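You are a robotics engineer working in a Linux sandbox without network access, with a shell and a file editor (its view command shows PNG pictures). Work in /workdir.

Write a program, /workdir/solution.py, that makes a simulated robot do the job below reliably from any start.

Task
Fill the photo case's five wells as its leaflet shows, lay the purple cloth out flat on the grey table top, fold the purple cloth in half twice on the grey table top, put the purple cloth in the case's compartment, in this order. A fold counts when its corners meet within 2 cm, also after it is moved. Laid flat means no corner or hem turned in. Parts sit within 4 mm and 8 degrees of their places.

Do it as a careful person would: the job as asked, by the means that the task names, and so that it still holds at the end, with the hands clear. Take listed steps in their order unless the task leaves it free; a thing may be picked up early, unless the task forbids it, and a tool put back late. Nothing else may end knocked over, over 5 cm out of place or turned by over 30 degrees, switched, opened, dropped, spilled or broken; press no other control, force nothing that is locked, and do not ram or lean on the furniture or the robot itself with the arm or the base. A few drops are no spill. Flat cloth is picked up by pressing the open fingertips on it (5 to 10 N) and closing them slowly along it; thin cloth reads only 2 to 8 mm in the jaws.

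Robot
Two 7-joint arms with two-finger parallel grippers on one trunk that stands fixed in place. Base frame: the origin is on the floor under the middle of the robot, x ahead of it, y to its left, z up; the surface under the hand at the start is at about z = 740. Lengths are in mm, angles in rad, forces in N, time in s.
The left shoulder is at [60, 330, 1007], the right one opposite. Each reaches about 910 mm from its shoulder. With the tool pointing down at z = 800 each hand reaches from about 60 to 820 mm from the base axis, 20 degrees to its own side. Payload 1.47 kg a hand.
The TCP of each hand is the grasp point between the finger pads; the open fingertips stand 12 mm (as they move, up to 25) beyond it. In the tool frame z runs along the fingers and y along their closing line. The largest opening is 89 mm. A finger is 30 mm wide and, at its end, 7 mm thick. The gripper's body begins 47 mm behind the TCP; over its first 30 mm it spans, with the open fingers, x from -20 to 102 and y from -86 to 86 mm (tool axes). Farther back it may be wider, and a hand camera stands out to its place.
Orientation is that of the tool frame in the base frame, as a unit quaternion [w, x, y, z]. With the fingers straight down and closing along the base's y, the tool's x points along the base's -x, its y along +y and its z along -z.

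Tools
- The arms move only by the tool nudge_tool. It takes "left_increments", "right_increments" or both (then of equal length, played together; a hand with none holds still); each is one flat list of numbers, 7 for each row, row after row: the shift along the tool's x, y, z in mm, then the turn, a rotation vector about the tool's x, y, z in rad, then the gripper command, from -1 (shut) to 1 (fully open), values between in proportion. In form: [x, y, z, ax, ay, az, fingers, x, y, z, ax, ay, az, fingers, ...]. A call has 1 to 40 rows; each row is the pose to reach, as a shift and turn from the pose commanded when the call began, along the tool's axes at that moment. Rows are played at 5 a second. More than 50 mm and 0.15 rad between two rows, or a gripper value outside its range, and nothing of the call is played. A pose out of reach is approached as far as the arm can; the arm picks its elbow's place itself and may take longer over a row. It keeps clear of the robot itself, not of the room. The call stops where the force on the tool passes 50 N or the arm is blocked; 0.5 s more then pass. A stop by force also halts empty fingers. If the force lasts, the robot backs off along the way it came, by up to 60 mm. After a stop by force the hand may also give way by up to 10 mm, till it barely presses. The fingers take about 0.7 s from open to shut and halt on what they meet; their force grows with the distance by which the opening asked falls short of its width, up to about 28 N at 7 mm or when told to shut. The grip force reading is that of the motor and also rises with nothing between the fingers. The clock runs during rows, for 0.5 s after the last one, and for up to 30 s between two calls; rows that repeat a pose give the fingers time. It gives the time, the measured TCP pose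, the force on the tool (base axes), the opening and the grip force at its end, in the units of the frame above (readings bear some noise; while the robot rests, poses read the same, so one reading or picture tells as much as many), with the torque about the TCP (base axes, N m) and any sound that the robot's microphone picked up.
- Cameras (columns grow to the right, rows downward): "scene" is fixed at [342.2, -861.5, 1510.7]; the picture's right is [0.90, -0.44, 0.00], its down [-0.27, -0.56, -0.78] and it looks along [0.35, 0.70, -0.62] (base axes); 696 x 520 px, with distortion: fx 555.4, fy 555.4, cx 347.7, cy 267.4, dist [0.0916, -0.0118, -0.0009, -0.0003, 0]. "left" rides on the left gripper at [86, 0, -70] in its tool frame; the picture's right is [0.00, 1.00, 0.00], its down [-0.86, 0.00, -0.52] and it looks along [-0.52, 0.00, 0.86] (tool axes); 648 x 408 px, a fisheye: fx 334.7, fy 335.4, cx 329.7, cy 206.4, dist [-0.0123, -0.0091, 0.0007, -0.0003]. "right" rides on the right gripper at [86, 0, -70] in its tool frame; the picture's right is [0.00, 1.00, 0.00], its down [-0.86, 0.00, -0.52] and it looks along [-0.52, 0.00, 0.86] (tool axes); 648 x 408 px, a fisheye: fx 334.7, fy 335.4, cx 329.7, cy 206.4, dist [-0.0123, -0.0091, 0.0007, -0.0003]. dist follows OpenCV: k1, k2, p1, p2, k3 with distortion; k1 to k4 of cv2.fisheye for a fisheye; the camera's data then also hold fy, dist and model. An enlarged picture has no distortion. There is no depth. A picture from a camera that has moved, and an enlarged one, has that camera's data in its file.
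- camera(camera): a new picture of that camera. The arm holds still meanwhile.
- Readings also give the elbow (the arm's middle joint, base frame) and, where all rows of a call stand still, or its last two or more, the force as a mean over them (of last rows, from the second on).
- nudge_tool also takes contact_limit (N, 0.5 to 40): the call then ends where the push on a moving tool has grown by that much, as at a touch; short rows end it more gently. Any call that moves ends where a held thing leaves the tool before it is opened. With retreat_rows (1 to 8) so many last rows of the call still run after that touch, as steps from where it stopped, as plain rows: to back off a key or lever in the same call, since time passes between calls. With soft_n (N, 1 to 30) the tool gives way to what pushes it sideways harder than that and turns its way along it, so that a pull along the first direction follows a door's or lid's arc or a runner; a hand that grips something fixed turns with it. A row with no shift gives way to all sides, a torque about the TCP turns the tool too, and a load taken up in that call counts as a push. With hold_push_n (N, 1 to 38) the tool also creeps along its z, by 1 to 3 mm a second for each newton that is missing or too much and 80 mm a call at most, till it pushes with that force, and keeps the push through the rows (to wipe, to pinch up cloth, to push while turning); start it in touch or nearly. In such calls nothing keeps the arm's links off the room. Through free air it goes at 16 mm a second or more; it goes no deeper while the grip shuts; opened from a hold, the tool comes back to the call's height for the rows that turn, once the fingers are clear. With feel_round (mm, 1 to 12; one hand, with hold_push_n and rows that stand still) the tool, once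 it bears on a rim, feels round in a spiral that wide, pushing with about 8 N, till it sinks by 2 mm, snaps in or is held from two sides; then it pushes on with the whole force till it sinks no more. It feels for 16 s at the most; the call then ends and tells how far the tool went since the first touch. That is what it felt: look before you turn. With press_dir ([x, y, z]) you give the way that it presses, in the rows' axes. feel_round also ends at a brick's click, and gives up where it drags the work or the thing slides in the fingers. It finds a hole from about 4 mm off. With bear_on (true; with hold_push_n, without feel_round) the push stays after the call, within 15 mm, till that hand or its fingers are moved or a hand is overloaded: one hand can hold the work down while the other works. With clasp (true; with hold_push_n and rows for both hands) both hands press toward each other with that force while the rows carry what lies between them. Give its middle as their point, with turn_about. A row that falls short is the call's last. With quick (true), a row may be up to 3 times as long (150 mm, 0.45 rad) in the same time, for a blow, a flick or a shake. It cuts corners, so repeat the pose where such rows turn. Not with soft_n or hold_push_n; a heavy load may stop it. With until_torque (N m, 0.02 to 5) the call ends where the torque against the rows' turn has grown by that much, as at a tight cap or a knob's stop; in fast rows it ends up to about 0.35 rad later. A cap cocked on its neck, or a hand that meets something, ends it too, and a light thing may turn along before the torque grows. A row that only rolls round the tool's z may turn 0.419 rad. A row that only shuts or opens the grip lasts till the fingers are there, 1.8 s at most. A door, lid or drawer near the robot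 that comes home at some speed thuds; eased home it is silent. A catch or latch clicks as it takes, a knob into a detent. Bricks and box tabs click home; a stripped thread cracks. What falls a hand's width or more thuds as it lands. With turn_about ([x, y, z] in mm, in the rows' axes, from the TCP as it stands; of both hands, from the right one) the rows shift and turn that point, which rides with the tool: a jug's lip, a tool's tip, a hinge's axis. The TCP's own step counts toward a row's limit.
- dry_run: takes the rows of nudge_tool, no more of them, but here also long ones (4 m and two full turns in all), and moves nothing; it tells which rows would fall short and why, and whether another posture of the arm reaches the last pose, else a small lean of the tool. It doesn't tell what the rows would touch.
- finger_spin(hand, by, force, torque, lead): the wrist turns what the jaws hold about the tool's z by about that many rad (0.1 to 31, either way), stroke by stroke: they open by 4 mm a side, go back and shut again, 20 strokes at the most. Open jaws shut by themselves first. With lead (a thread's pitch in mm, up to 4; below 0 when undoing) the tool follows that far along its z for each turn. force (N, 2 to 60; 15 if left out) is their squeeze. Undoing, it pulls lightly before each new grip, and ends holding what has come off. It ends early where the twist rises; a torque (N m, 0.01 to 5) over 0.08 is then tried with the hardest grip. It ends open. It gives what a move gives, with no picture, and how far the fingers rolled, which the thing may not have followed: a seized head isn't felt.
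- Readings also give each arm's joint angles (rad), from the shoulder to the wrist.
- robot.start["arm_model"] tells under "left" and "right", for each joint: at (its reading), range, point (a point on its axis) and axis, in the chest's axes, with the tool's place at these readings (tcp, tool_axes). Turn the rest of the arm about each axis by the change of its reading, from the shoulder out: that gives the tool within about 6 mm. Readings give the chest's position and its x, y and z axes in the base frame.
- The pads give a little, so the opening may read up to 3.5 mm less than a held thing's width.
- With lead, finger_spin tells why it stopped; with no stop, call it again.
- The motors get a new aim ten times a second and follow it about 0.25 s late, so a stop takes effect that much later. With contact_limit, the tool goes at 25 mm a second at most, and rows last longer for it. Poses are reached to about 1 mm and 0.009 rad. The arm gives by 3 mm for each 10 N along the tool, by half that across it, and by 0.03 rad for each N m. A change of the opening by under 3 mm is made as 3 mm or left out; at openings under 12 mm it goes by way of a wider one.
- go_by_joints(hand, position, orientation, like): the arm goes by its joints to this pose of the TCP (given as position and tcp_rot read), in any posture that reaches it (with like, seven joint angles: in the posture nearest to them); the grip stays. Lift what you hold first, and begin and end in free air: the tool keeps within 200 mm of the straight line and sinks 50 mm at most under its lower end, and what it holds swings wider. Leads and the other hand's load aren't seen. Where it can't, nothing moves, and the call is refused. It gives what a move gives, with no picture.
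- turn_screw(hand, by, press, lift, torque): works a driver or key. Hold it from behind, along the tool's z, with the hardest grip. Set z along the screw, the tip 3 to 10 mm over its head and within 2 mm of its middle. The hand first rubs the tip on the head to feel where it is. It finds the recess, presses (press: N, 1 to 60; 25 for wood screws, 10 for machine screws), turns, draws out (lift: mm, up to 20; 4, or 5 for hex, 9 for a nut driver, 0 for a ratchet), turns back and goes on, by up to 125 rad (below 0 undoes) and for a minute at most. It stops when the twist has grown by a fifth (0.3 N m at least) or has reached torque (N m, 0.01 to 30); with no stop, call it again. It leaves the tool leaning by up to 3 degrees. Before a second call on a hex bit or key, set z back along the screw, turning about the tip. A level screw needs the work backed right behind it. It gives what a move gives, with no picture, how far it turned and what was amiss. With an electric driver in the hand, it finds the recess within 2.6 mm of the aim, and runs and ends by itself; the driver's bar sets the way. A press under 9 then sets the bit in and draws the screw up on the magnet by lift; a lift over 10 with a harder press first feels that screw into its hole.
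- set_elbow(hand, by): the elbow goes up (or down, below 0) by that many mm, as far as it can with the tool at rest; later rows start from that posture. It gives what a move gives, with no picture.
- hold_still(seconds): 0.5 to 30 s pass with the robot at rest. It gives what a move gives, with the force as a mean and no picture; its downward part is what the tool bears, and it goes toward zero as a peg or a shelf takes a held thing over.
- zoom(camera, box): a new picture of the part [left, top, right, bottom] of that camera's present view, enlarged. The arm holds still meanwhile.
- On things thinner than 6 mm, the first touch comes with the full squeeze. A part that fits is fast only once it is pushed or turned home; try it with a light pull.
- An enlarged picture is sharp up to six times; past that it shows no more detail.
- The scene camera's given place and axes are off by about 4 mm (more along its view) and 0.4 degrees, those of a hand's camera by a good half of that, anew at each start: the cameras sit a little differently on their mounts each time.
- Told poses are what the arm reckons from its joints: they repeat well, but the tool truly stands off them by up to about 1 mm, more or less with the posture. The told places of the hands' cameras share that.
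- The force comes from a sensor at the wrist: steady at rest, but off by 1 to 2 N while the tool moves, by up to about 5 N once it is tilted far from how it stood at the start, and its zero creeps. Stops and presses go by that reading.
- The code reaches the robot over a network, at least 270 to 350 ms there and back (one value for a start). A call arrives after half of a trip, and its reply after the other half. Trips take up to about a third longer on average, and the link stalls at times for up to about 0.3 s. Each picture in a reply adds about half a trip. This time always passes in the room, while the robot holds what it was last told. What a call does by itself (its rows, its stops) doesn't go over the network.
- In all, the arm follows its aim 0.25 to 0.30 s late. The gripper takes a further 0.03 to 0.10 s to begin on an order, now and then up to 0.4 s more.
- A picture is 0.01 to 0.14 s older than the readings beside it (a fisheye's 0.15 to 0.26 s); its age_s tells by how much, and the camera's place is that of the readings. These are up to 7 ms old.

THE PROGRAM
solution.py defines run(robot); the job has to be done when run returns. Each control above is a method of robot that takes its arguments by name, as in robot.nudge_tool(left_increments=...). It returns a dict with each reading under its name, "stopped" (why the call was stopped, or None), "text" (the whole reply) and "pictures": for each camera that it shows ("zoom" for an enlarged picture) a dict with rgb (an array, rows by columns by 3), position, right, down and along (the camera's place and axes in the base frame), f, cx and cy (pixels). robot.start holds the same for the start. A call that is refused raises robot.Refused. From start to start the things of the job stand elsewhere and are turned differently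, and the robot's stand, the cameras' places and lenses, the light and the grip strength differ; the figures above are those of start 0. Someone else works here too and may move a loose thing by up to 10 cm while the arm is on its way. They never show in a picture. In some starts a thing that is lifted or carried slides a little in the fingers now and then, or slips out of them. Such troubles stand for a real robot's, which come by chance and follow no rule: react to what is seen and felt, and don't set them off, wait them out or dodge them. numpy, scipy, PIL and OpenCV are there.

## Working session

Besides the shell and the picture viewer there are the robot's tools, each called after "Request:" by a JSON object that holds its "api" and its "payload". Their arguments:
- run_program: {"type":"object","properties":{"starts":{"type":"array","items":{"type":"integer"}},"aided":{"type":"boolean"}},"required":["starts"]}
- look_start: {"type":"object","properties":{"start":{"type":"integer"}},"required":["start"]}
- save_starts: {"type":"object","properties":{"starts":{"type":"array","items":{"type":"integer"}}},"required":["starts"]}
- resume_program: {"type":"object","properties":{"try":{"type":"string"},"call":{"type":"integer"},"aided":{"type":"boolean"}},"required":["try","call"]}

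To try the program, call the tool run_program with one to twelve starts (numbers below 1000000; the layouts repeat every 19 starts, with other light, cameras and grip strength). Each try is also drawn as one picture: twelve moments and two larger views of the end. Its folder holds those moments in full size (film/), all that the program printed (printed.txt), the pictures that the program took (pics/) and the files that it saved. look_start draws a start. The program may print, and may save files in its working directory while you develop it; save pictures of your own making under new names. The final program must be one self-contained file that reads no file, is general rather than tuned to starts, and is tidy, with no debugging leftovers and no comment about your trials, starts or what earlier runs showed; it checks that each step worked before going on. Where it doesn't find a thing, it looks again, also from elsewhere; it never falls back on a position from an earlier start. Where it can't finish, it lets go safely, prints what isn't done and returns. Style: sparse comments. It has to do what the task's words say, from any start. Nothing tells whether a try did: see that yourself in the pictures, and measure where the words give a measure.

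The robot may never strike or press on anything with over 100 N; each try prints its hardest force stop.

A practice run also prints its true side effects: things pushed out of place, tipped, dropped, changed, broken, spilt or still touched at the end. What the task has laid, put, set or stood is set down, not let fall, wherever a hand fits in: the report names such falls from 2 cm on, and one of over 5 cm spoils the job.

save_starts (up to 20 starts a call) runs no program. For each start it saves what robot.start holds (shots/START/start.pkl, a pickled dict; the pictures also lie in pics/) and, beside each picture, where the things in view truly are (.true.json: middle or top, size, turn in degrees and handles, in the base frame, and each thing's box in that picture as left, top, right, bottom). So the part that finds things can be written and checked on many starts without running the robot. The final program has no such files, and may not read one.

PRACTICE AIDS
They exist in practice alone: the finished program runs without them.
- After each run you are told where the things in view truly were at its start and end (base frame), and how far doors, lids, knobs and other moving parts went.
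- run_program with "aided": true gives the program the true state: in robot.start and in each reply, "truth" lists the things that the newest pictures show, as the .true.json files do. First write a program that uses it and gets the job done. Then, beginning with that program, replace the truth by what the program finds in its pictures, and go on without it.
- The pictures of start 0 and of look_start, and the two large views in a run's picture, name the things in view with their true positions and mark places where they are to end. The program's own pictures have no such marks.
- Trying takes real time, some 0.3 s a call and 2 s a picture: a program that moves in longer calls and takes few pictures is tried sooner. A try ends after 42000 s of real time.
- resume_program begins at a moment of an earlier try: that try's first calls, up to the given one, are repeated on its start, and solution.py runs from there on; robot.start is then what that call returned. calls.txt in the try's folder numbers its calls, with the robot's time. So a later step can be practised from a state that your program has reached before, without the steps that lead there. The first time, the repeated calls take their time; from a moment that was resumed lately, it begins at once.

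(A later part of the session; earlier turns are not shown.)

```bash
cd /workdir; cat src/clothsee.py src/cloth.py; cat lay.py; cat sheet.py last.py surveys.py; ls v
```

```text
# ---------------------------------------------------------------- seeing the cloth

CLOTH_SIDE = 340.0


def purple(rgb):
    log = np.log(cv2.GaussianBlur(rgb, (0, 0), 0.8).astype(np.float32) + 8)
    return (log[..., 2] - log[..., 1] > 0.2) & (log[..., 0] - log[..., 1] > 0.06)


def fit_line(points):
    middle = points.mean(0)
    return middle, np.linalg.svd(points - middle, full_matrices=False)[2][0]


def crossing(first, second):
    steps = np.linalg.lstsq(np.array([first[1], -second[1]]).T, second[0] - first[0], rcond=None)[0]
    return first[0] + steps[0] * first[1]


class Tip:
    """A point of the cloth's outline that juts out; `flaw` is near 0 for a crisp right angle."""

    def __init__(self, outline, index):
        self.index = index
        around = np.take(outline, np.arange(index - 35, index + 36), axis=0, mode="wrap")
        before, after = fit_line(around[:24]), fit_line(around[-24:])
        sides = [line[1] * np.sign(line[1] @ (line[0] - outline[index])) for line in (before, after)]
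        self.out = -unit(unit(around[15] - around[35]) + unit(around[55] - around[35]))
        self.xy = around[27 + np.argmax(around[27:44] @ self.out)]
        self.ideal = crossing(before, after)
        self.blunt = min(norm(self.ideal - self.xy), 40.0)
        self.flaw = max(self.blunt - 3, 0) / 10 + min(max(abs(angle_between(*sides) - 90) - 6, 0) / 15, 3)


class Silhouette:
    def __init__(self, top):
        self.top = top
        mask = cv2.morphologyEx(purple(top.rgb).astype(np.uint8), cv2.MORPH_CLOSE, disc(3))
        self.mask = ndimage.binary_fill_holes(largest_blob(mask))
        self.area = float(self.mask.sum())
        if self.area < 4000:
            return
        self.points = top.xy[self.mask]
        self.centre = self.points.mean(0)
        ring = max(cv2.findContours(self.mask.astype(np.uint8), cv2.RETR_EXTERNAL, cv2.CHAIN_APPROX_NONE)[0], key=len)
        ring = ndimage.gaussian_filter1d(ring[:, 0] + top.low, 1.0, axis=0, mode="wrap")
        length = np.r_[0, np.cumsum(np.linalg.norm(np.diff(ring, axis=0), axis=1))]
        marks = np.arange(0, length[-1], 2.0)
        self.outline = np.c_[np.interp(marks, length, ring[:, 0]), np.interp(marks, length, ring[:, 1])][::-1]

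    def tips(self):
        back, ahead = (np.roll(self.outline, k, 0) - self.outline for k in (20, -20))
        inner = np.arctan2(ahead[:, 0] * back[:, 1] - ahead[:, 1] * back[:, 0], (ahead * back).sum(1)) % (2 * np.pi)
        sharpest = inner == ndimage.minimum_filter1d(inner, 41, mode="wrap")
        return [Tip(self.outline, i) for i in np.flatnonzero(sharpest & (inner < np.radians(145)))]

    def bulge(self, first, second):
        """How far the outline strays from the straight line between two tips, counter-clockwise."""
        arc = np.roll(self.outline, -first.index, 0)[:(second.index - first.index) % len(self.outline)]
        return float(np.abs((arc - first.xy) @ left_of(unit(second.xy - first.xy))).max())


# ---------------------------------------------------------------- handling the cloth

PINCH_OPENING = 38.0
PINCH_FORCE = 7.5
PINCH_INSET = 23.0
RUN_UP = 90.0


class Pinch:
    """A way for a hand to pinch the cloth at `xy`, raising a ridge along `out`."""

    def __init__(self, hand, xy, out, yaw, pitch):
        self.hand, self.xy, self.out, self.yaw, self.pitch = hand, xy, out, yaw, pitch
        self.rot = tool_axes(yaw, pitch)

    def tcp(self, height):
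        heel = self.rot[:, 0] * np.sign(self.rot[2, 0]) * (self.pitch != 0)
        return at(self.xy + 6 * heel[:2], TABLE_Z + height + 14 * heel[2]) - tip_length(PINCH_OPENING) * self.rot[:, 2]


class ClothWork:
    def __init__(self, robot, room):
        self.robot, self.room = robot, room
        self.where = room.cloth

    # ---- looking

    def rest(self, hand):
        if hand is self.robot.right:
            return np.array([400.0, -200.0, 1000.0])
        return np.array([400.0, 350.0, 1050.0])

    def survey(self):
        robot, left, right = self.robot, self.robot.left, self.robot.right
        poses = []
        for yaw in range(0, 360, 30):
            for shift in (0, 100, 200):
                eye = at(self.where - 30 * heading(yaw) + shift * unit(left.kin.shoulder[:2] - self.where), 1240)
                rot = tool_axes(yaw, -15)
                swing = np.cross(unit(at(30 * heading(yaw), -500)), unit(at(self.where, TABLE_Z) - eye))
                rot = Rotation.from_rotvec(swing).as_matrix() @ rot
                position = eye - rot @ CAMERA_IN_TOOL
                if left.kin.ease(position, rot) > 0:
                    poses.append((shift / 50 + abs(left.kin.solve(position, rot)[6] - left.joints[6]), position, rot))
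        _, position, rot = min(poses, key=lambda pose: pose[0])
        yaw = bearing(right.rot[:, 1]) - 90
        yaw = min((y for y in range(-300, 0, 30)), key=lambda y: abs(wrap(y - yaw)))
        robot.follow({left: [(position, rot, MAX_OPENING)], right: [(self.rest(right), tool_axes(yaw), None)]})
        view = robot.zoom(left, at(self.where, TABLE_Z), 290)
        shape = Silhouette(TopView(view, self.where - 350, self.where + 350, TABLE_Z + 2))
        self.where = shape.centre
        say("  survey", shape.centre, shape.area / CLOTH_SIDE ** 2 * 100, [(t.xy.round().tolist(), round(t.flaw, 1)) for t in shape.tips()])
        Spy.me.cloth()
        return shape

    # ---- planning

    def pinches(self, hand, xy, out):
        """The ways to pinch there, each with its cost."""
        found = []
        if self.room.table.gap(xy) > -12 or self.room.case.gap(xy) < 32:
            return found
        for flip in (0, 180):
            for cost, skew, pitch in sorted((abs(s) / 30 + abs(p) / 20, s, p)
                                            for s in (0, -20, 20, -45, 45) for p in (0, -12, 12, -25, 25)):
                pinch = Pinch(hand, xy, out, bearing(out) + flip + skew, pitch)
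                if hand.kin.ease(pinch.tcp(0), pinch.rot) > 0:
                    found.append((cost, pinch))
                    break
        return found

    def site(self, drag, span, depth):
        """Where a cloth of that span and depth can be laid by dragging it along the heading `drag`."""
        room = self.room
        grid = np.stack(np.meshgrid(np.arange(300, 750, 5.0), np.arange(-50, 450, 5.0)), -1).reshape(-1, 1, 2)
        sheet = Box([0, 0], drag, depth, span)
        swept = Box(-RUN_UP / 2 * heading(drag), drag, depth + RUN_UP, span)
        corners = grid + sheet.corners()
        from_left = np.linalg.norm(corners - self.robot.left.kin.shoulder[:2], axis=2)
        from_right = np.sort(np.linalg.norm(corners - self.robot.right.kin.shoulder[:2], axis=2), axis=1)
        on_table = -room.table.gap(corners).max(1)
        off_case = room.case.gap(grid + swept.outline()).min(1)
        cost = ((np.maximum(25 - on_table, 0) / 20) ** 2 + (np.maximum(35 - off_case, 0) / 20) ** 2
                + (np.maximum(room.table.gap(grid + swept.corners()).max(1), 0) / 70) ** 2
                + (np.maximum(245 - from_left.min(1), 0) / 30) ** 2
                + (np.maximum(from_left.max(1) - 680, 0) / 60) ** 2
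                + (np.maximum(from_right[:, :3] - 650, 0) ** 2).sum(1) / 120 ** 2)
        best = np.argmin(cost)
        return cost[best], grid[best, 0]

    def lay_path(self, pinches, drag, centre, span, depth):
        """Poses of both hands, hanging and laid, or None if one is out of reach."""
        ahead = heading(drag)
        line = unit(pinches[0].xy - pinches[1].xy)
        across = left_of(ahead) * np.sign(left_of(ahead) @ [0.3, 1])
        path = {}
        for pinch, side in zip(pinches, (1, -1)):
            splay = wrap(bearing(ahead + side * across) - bearing(side * across))
            yaw = (pinch.yaw + wrap(bearing(across) - bearing(line))
                   + splay - wrap(bearing(pinch.out) - bearing(side * line)))
            end = centre + ahead * (depth / 2 - 16) + side * across * span / 2
            tips = [at(end - ahead * (depth - 16 + RUN_UP) * s, TABLE_Z + 3 + (depth + 10) * s) for s in (1, 0.5, 0)]
            poses = [pinch.hand.leaning(tip, yaw) for tip in tips]
            if any(pose is None for pose in poses):
                return None
            rolls = [pinch.hand.kin.solve(*pose)[6] for pose in [(pinch.tcp(0), pinch.rot)] + poses]
            expected = -np.radians(yaw - pinch.yaw) * pinch.hand.kin.roll_sense
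            if abs(rolls[1] - rolls[0] - expected) > 2.5 or np.abs(np.diff(rolls[1:])).max() > 2.5:
                return None
            path[pinch.hand] = poses
        return path

    def plan_spread(self, shape):
        robot, tips, pairs = self.robot, shape.tips(), []
        for first in tips:
            for second in tips:
                length = norm(first.xy - second.xy)
                if length < 170:
                    continue
                miss = (length - CLOTH_SIDE - 8) / 10 if length > CLOTH_SIDE + 8 else max(CLOTH_SIDE - 10 - length, 0) / 30
                pairs.append((min(miss, 6) + 0.6 * (first.flaw + second.flaw) + min(shape.bulge(first, second) / 15, 4),
                              first, second))
        sites = {drag: self.site(drag, CLOTH_SIDE, CLOTH_SIDE) for drag in (0, -15, 15, 180, 165, 195)}
        best = (np.inf, None)
        for cost, first, second in sorted(pairs, key=lambda pair: pair[0])[:8]:
            if cost >= best[0]:
                break
            outward = -left_of(second.xy - first.xy)
            ends = sorted((first, second), key=lambda tip: -tip.xy @ [0.6, 1])
            facing = np.sign(left_of(outward) @ (ends[0].xy - ends[1].xy))
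            ways = [self.pinches(hand, tip.xy - PINCH_INSET * tip.out, tip.out)
                    for hand, tip in zip((robot.left, robot.right), ends)]
            for left_cost, left in ways[0]:
                for right_cost, right in ways[1]:
                    for drag, (site_cost, centre) in sites.items():
                        total = cost + left_cost + right_cost + site_cost + 1.0 * (facing * heading(drag)[0] < 0)
                        total += 0.1 * sum(abs(p.hand.kin.solve(p.tcp(0), p.rot)[6] - p.hand.joints[6]) for p in (left, right))
                        cameras = [p.xy - 86 * heading(p.yaw) for p in (left, right)]
                        if min(norm(a - b) for a in (left.xy, cameras[0]) for b in (right.xy, cameras[1])) < 140:
                            continue
                        if total < best[0] and self.lay_path((left, right), drag, centre, CLOTH_SIDE - 32, CLOTH_SIDE):
                            best = (total, ((left, right), drag, centre))
        if best[1]:
            say("  plan", best[0], [(p.xy.round().tolist(), round(p.yaw), p.pitch) for p in best[1][0]], best[1][1], best[1][2])
        return best[1]

    # ---- moving

    def pinch(self, pinches):
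        robot, hands = self.robot, [p.hand for p in pinches]
        if not robot.follow({p.hand: [(p.tcp(90), p.rot, PINCH_OPENING)] for p in pinches}, settle=0):
            return False
        zero = {hand: hand.force[2] for hand in hands}
        robot.follow({p.hand: [(p.tcp(h), p.rot, None) for h in (30, 10, 4, 1, -1)] for p in pinches}, speed=150)
        tracks = {}
        for hand in hands:
            level = hand.pos + UP * np.clip(0.3 * (hand.force[2] - zero[hand] - PINCH_FORCE), -3, 12)
            tracks[hand] = [(level, hand.rot, PINCH_OPENING * s) for s in (1, 0.83, 0.66, 0.5, 0.33, 0, 0)]
        robot.play(tracks)
        return all(hand.width > 0.6 for hand in hands)

    def release(self, hands):
        self.robot.grip(hands, PINCH_OPENING, rows=2, settle=0)
        self.robot.follow({hand: [(hand.pos + UP * h, None, None) for h in (10, 100)] for hand in hands}, settle=0)

    def spread(self, pinches, drag, centre):
        robot, hands = self.robot, [p.hand for p in pinches]
        if not self.pinch(pinches):
            return self.release(hands)
        span = norm(pinches[0].xy - pinches[1].xy) - 15
        path = self.lay_path(pinches, drag, centre, span, CLOTH_SIDE)
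        if path is None:
            return self.release(hands)
        inward = at((self.where - (pinches[0].xy + pinches[1].xy) / 2) * 0.5, 150)
        robot.follow({h: [(h.pos + inward, None, None), (*path[h][0], None)] for h in hands}, settle=0)
        apart = unit(at(hands[0].pos - hands[1].pos, 0)) * (450 - span) / 2
        robot.follow({h: [(h.pos + apart * side, None, None)] for h, side in zip(hands, (1, -1))},
                     speed=25, settle=0, contact_limit=3.5)
        ends = [h.pos + tip_length(0) * h.rot[:, 2] for h in hands]
        span = norm(ends[0] - ends[1]) - 8
        say("  span", span)
        Spy.me.cloth()
        path = self.lay_path(pinches, drag, centre, span, CLOTH_SIDE) or path
        robot.follow({h: [(*pose, None) for pose in path[h][1:]] for h in hands}, speed=170, settle=0)
        self.release(hands)
        self.where = centre

    def draw_out(self, shape):
        """Hang the cloth from the left hand and lay it out long, where both hands reach it."""
        robot, hand = self.robot, self.robot.left
        ways = [(cost + 0.3 * tip.flaw - norm(tip.xy - shape.centre) / 50, pinch) for tip in shape.tips()
                for cost, pinch in self.pinches(hand, tip.xy - PINCH_INSET * tip.out, tip.out)]
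        pinch = min(ways, key=lambda way: way[0])[1]
        if not self.pinch([pinch]):
            return self.release([hand])
        centre = self.site(0, CLOTH_SIDE, CLOTH_SIDE)[1]
        ahead = heading(50)
        yaw = np.clip(pinch.yaw % 360, 60, 270)
        tips = [at(shape.centre, TABLE_Z + 250), at(centre - 200 * ahead, TABLE_Z + 440), at(centre + 200 * ahead, TABLE_Z + 5)]
        robot.follow({hand: [(*hand.leaning(tip, yaw), None) for tip in tips]}, settle=0)
        self.release([hand])
        self.where = centre

    def is_flat(self, shape):
        tips = shape.tips()
        return shape.area > 0.95 * CLOTH_SIDE ** 2 and len(tips) == 4 and max(tip.blunt for tip in tips) < 8

    def flatten(self):
        for _ in range(4):
            shape = self.survey()
            if self.is_flat(shape):
                return shape
            plan = self.plan_spread(shape)
            if plan:
                self.spread(*plan)
            else:
                self.draw_out(shape)
        self.survey()
        raise GiveUp("the cloth does not lie flat")
exec(open('dev.py').read())
def truth(n):
    T={}
    for c in ['scene','left','right']:
        for t in json.load(open(f'/workdir/shots/{n%19}/pics/000_{c}.true.json'))['things']: T[t['name']]=t
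    return T
if __name__=='__main__':
    ims=[]
    for n in range(19):
        T=truth(n); im=np.full((300,340,3),255,np.uint8)
        P=lambda p:np.int32(np.stack([(560-np.array(p)[...,1])/3.8,(1100-np.array(p)[...,0])/3.8],-1))
        if n==0: print({k:{a:b for a,b in v.items() if a in('size','yaw','centre','top')} for k,v in T.items()})
        tb=Box(T['grey table top']['top'],0,797,920); c=T['orange photo case']; cs=Box(c['centre'],c['yaw']+90,336,216)
        cv2.polylines(im,[P(tb.corners())],True,(0,0,0)); cv2.polylines(im,[P(cs.corners())],True,(0,128,255),2)
        for k,t in T.items():
            if 'compartment' in k: cv2.circle(im,tuple(P(t.get('centre') or t['top'])),10,(0,128,255),-1)
            elif k in [q.name for q in KINDS]: cv2.circle(im,tuple(P(t['centre'])),4,(255,0,0),-1)
            elif 'leaflet' in k: cv2.polylines(im,[P(Box(t['centre'],t['yaw'],*t['size'][:2]).corners())],True,(0,160,0))
            elif 'cloth' in k:
                for p in t['own_corners']: cv2.circle(im,tuple(P(p)),3,(200,0,160),-1)
        for s in (330,-330):
            cv2.circle(im,tuple(P([60,s])),5,(0,0,255),-1); cv2.circle(im,tuple(P([60,s])),int(706/3.8),(150,150,255),1); cv2.circle(im,tuple(P([60,s])),int(230/3.8),(150,150,255),1)
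        cv2.putText(im,str(n),(3,15),0,.5,(0,0,255),1); ims.append(im)
    ims.append(ims[0]*0)
    cv2.imwrite('v/a.png',np.vstack([np.hstack(ims[i:i+5]) for i in range(0,20,5)]))
    s=pickle.load(open('shots/0/start.pkl','rb')); m=s['arm_model']['left']; k=Kinematics(m,np.array(s['chest position']))
    tcp,tool,p,a=k.forward(np.zeros(7)); print(np.round(p),np.round(a,2),tcp.round(),tool.round(2),m['range'])
import sys,cv2,numpy as np,os
def sheet(files,out,cols=3,w=None):
    ims=[cv2.imread(f) if isinstance(f,str) else f for f in files]
    if w: ims=[cv2.resize(i,(w,int(i.shape[0]*w/i.shape[1])),interpolation=cv2.INTER_AREA) for i in ims]
    H=max(i.shape[0] for i in ims);W=max(i.shape[1] for i in ims)
    rows=(len(ims)+cols-1)//cols
    S=np.zeros((rows*H,cols*W,3),np.uint8)
    for k,i in enumerate(ims):
        y,x=k//cols*H,k%cols*W
        S[y:y+i.shape[0],x:x+i.shape[1]]=i
        if isinstance(files[k],str): cv2.putText(S,os.path.basename(files[k])[:-4],(x+4,y+16),0,0.5,(0,0,255),1)
    cv2.imwrite(out,S)
if __name__=='__main__':
    sheet(sys.argv[4:],sys.argv[1],int(sys.argv[2]),int(sys.argv[3]) or None)
"""last.py N cols width: logs + pictures of the last N runs"""
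import sys,glob,pickle,cv2,re
from sheet import sheet
ims=[]
for d in sorted(glob.glob('runs/*'))[-int(sys.argv[1]):]:
    print('\n'+d,end=' ')
    for l in open(d+'/log.txt'):
        if l.startswith('['):
            w=re.findall(r' w([0-9.]+)',l); F=[eval(f) for f in re.findall(r'F(\[.*?\])',l)]
            if w: print(l.split()[0]+'/'.join(w)+('F'+'/'.join(str(round(max(f,key=abs))) for f in F) if max(max(map(abs,f)) for f in F)>1.5 else ''),l[l.index('!!'):].strip() if '!!' in l and 'as was asked' not in l else '',end=' ')
        elif 'own_corners' in l: print('\n   ',l[l.index("'top_z"):].strip().replace('.0','').replace("'",''))
        else: print(l.strip())
    for f in sorted(glob.glob(d+'/pk/*.pkl')):
        q=pickle.load(open(f,'rb')); im=cv2.imdecode(q['rgb'],1)[:,:,::-1].copy(); cv2.putText(im,f"{d[5:8]}:{q['n']} {q['side']}",(5,28),0,1,(0,0,255),2); ims.append(im)
sheet(ims,'v/a.png',int(sys.argv[2]),int(sys.argv[3]))
exec(open('dev.py').read())
import glob
rows=[]; S=int(sys.argv[2]) if len(sys.argv)>2 else 190
for d in sorted(glob.glob(f'runs/{sys.argv[1]}*'),key=lambda d:int(d.split('start')[-1])):
    ims=[]
    for f in sorted(glob.glob(d+'/pk/*')):
        v=load(f)
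        if v.model or v.side!='left': continue
        im=v.rgb[:,:,::-1].copy()
        if 'purple cloth' in v.truth:
            for c in v.truth['purple cloth']['own_corners']: cv2.circle(im,tuple(v.project(c).astype(int)),8,(0,255,0),3)
        im=cv2.resize(im,(S,S),interpolation=cv2.INTER_AREA); cv2.putText(im,f"{d.split('start')[-1]}:{v.n}",(2,12),0,.45,(0,0,255),1); ims.append(im)
    rows.append(ims)
n=max(map(len,rows))
cols=[np.vstack(r+[np.zeros((S,S,3),np.uint8)]*(n-len(r))) for r in rows]
cv2.imwrite('v/a.png',np.hstack(cols))
a.png
b.png
cal.pkl
dry.pkl
fit.pkl
fold1_exp.py
fold2_exp.py
mid1_exp.py
mid2_exp.py
motion_old.py
parts_dev.py
pinch2_exp.py
queue
sc0.png
sc1.png
sc2.png
sc3.png
start0.pkl
start1.pkl
start11.pkl
start13.pkl
start18.pkl
start19.pkl
start2.pkl
start20.pkl
start21.pkl
start22.pkl
start23.pkl
start24.pkl
start25.pkl
start26.pkl
start27.pkl
start28.pkl
start29.pkl
start30.pkl
start31.pkl
start32.pkl
start33.pkl
start34.pkl
start35.pkl
start36.pkl
start37.pkl
start38.pkl
start4.pkl
start41.pkl
start46.pkl
start47.pkl
start6.pkl
start8.pkl
start9.pkl
tr_exp.py
```

View /workdir/start0/pics/000_scene.png

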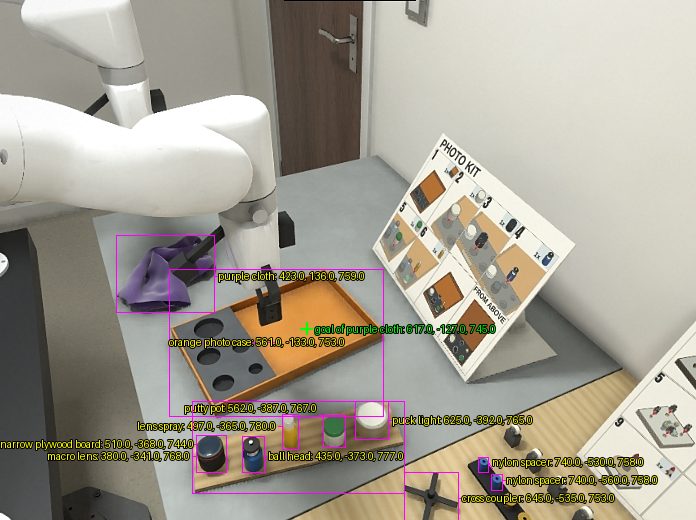

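```bash
cd /workdir; sed -i '/s=pickle.load(open(.shots\/0\/start.pkl/,$d' lay.py; python lay.py | cut -c1-900; cp v/a.png v/layouts.png; cat v/mid1_exp.py v/mid2_exp.py v/tr_exp.py
```

```text
{'orange photo case': {'centre': [561.0, -133.0, 753.0], 'size': [216.0, 336.0, 26.0], 'yaw': -84.0}, 'puck light': {'centre': [625.0, -392.0, 765.0], 'size': [52.0, 52.0, 33.0], 'yaw': -102.0}, 'macro lens': {'centre': [380.0, -341.0, 768.0], 'size': [38.0, 38.0, 38.0], 'yaw': -102.0}, 'ball head': {'centre': [435.0, -373.0, 777.0], 'size': [29.0, 29.0, 56.0], 'yaw': 132.0}, 'putty pot': {'centre': [562.0, -387.0, 767.0], 'size': [34.0, 34.0, 36.0], 'yaw': -48.0}, 'lens spray': {'centre': [497.0, -365.0, 780.0], 'size': [22.0, 22.0, 62.0], 'yaw': -102.0}, 'purple cloth': {'centre': [423.0, 136.0, 759.0]}, 'grey table top': {'top': [699.0, -10.0, 740.0], 'size': [910.0, 787.0], 'yaw': 90.0}, "case's compartment": {'top': [617.0, -127.0, 745.0], 'size': [208.0, 216.0], 'yaw': -84.0}, 'narrow plywood board': {'centre': [510.0, -368.0, 744.0], 'size': [80.0, 320.0, 9.0], 'yaw': -102.0}, 'cr
exec(open('/workdir/exp.py').read())
def run(robot):
    x=Spy(robot); b=Robot(x); L,R=b.left,b.right; V=variant()
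    C=x.cloth()[:,:2]; mid={L:(C[1]+C[2])/2,R:(C[0]+C[3])/2}; e=unit(mid[L]-mid[R]); yaw=bearing(e)
    T={L:(mid[L]-V['b']*e+[V['off'],0],tool_axes(yaw+180)),R:(mid[R]+V['b']*e+[V['off'],0],tool_axes(yaw+180))}
    pinch2(b,T,V['w']); closeup(b,L); closeup(b,R); x.cloth()
    d=-left_of(e)
    draglay(b,[L,R],{h:T[h][0]+d*50 for h in T},{h:T[h][1] for h in T},d,150,50,pics=(L,None))
    b.grip([L,R],30,rows=2,settle=0); closeup(b,L)
    b.follow({h:[(h.pos+[0,0,90],None,None)] for h in T},settle=0,speed=150)
    overview(b,np.array([470,150]),210)
exec(open('/workdir/exp.py').read())
def run(robot):
    x=Spy(robot); b=Robot(x); L,R=b.left,b.right; V=variant()
    y=148+V['off']
    if V['n']==2:
        T={L:(np.array([532.,y]),tool_axes(180,20)),R:(np.array([412.,y]),tool_axes(0,5))}
        b.move(L,tcp(T[L][0],70,T[L][1]),T[L][1],settle=0)
    else: T={L:(np.array([V['x'],y]),tool_axes(180,0))}
    pinch2(b,T,V['w'],V.get('F',8)); x.cloth()
    for h in T: closeup(b,h)
    d=np.array([0,-1.])
    if V['n']==1: b.move(R,*R.vantage(np.array([470,260,830.]),420,30,25,25),settle=0)
    draglay(b,list(T),{h:T[h][0]+d*80 for h in T},{h:T[h][1] for h in T},d,150,50,h1=10,pics=(L,R))
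    b.grip(list(T),34,rows=2,settle=0); closeup(b,L)
    b.follow({h:[(h.pos+[0,0,90],None,None)] for h in T},settle=0,speed=150)
    b.move(R,[400,-230,950],settle=0)
    overview(b,np.array([470,130]),150)
exec(open('/workdir/exp.py').read())
def run(robot):
    x=Spy(robot); b=Robot(x); L,R=b.left,b.right; V=variant()
    v=b.zoom(L,at([470,130],740),150); t=sorted([t.xy for t in Silhouette(TopView(v,[300,-50],[650,300],750)).tips()],key=lambda p:p[1])[:2]
    p=(t[0]+t[1])/2+[0,V['a']]; Q=tool_axes(180)
    b.move(L,[400,400,1050],settle=0)
    pinch2(b,{R:(p,Q)},V['w']); closeup(b,R); x.cloth()
    end=np.array([507,-266+36.])
    if V['low']: way=[(p+[10,-30],75),([507,-60],75),([507,-170],60),(end,16)]
    else: way=[(p,200),([507,-60],200),([507,-90],150),(end,16)]
    P=[(tcp(np.array(q),z,Q),Q,None) for q,z in way]
    b.follow({R:P[:2]},speed=120,settle=0); b.look(R); x.cloth()
    b.follow({R:P[2:]},speed=120,settle=0); b.look(R); x.cloth()
    b.grip([R],36,rows=2,settle=0); closeup(b,R)
    b.move(R,R.pos+[0,0,90],settle=0,speed=150)
    b.move(R,*R.vantage(at([507,-162],750),380,180,-15,18)); b.zoom(R,at([507,-162],750),140); x.cloth()
```

View /workdir/v/layouts.png

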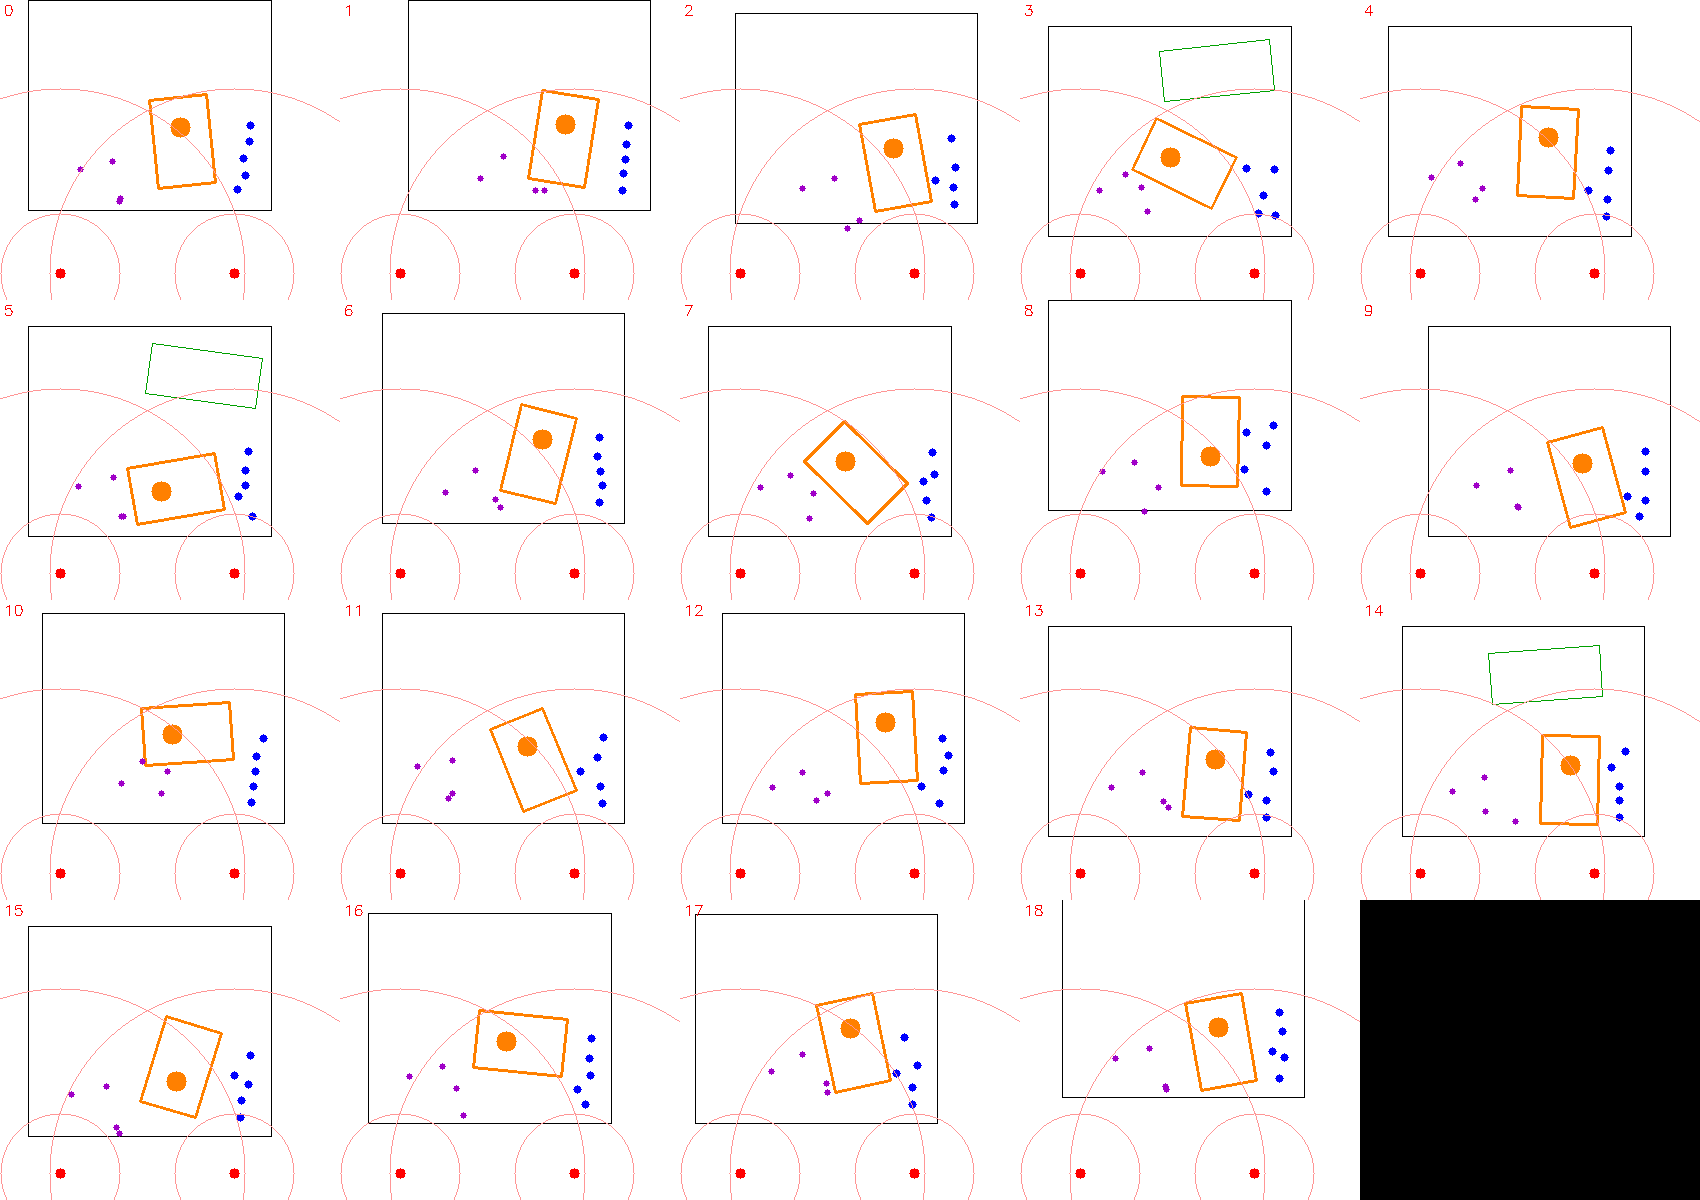

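```bash
cd /workdir; python surveys.py 007 200
```

```text
(no output)
```

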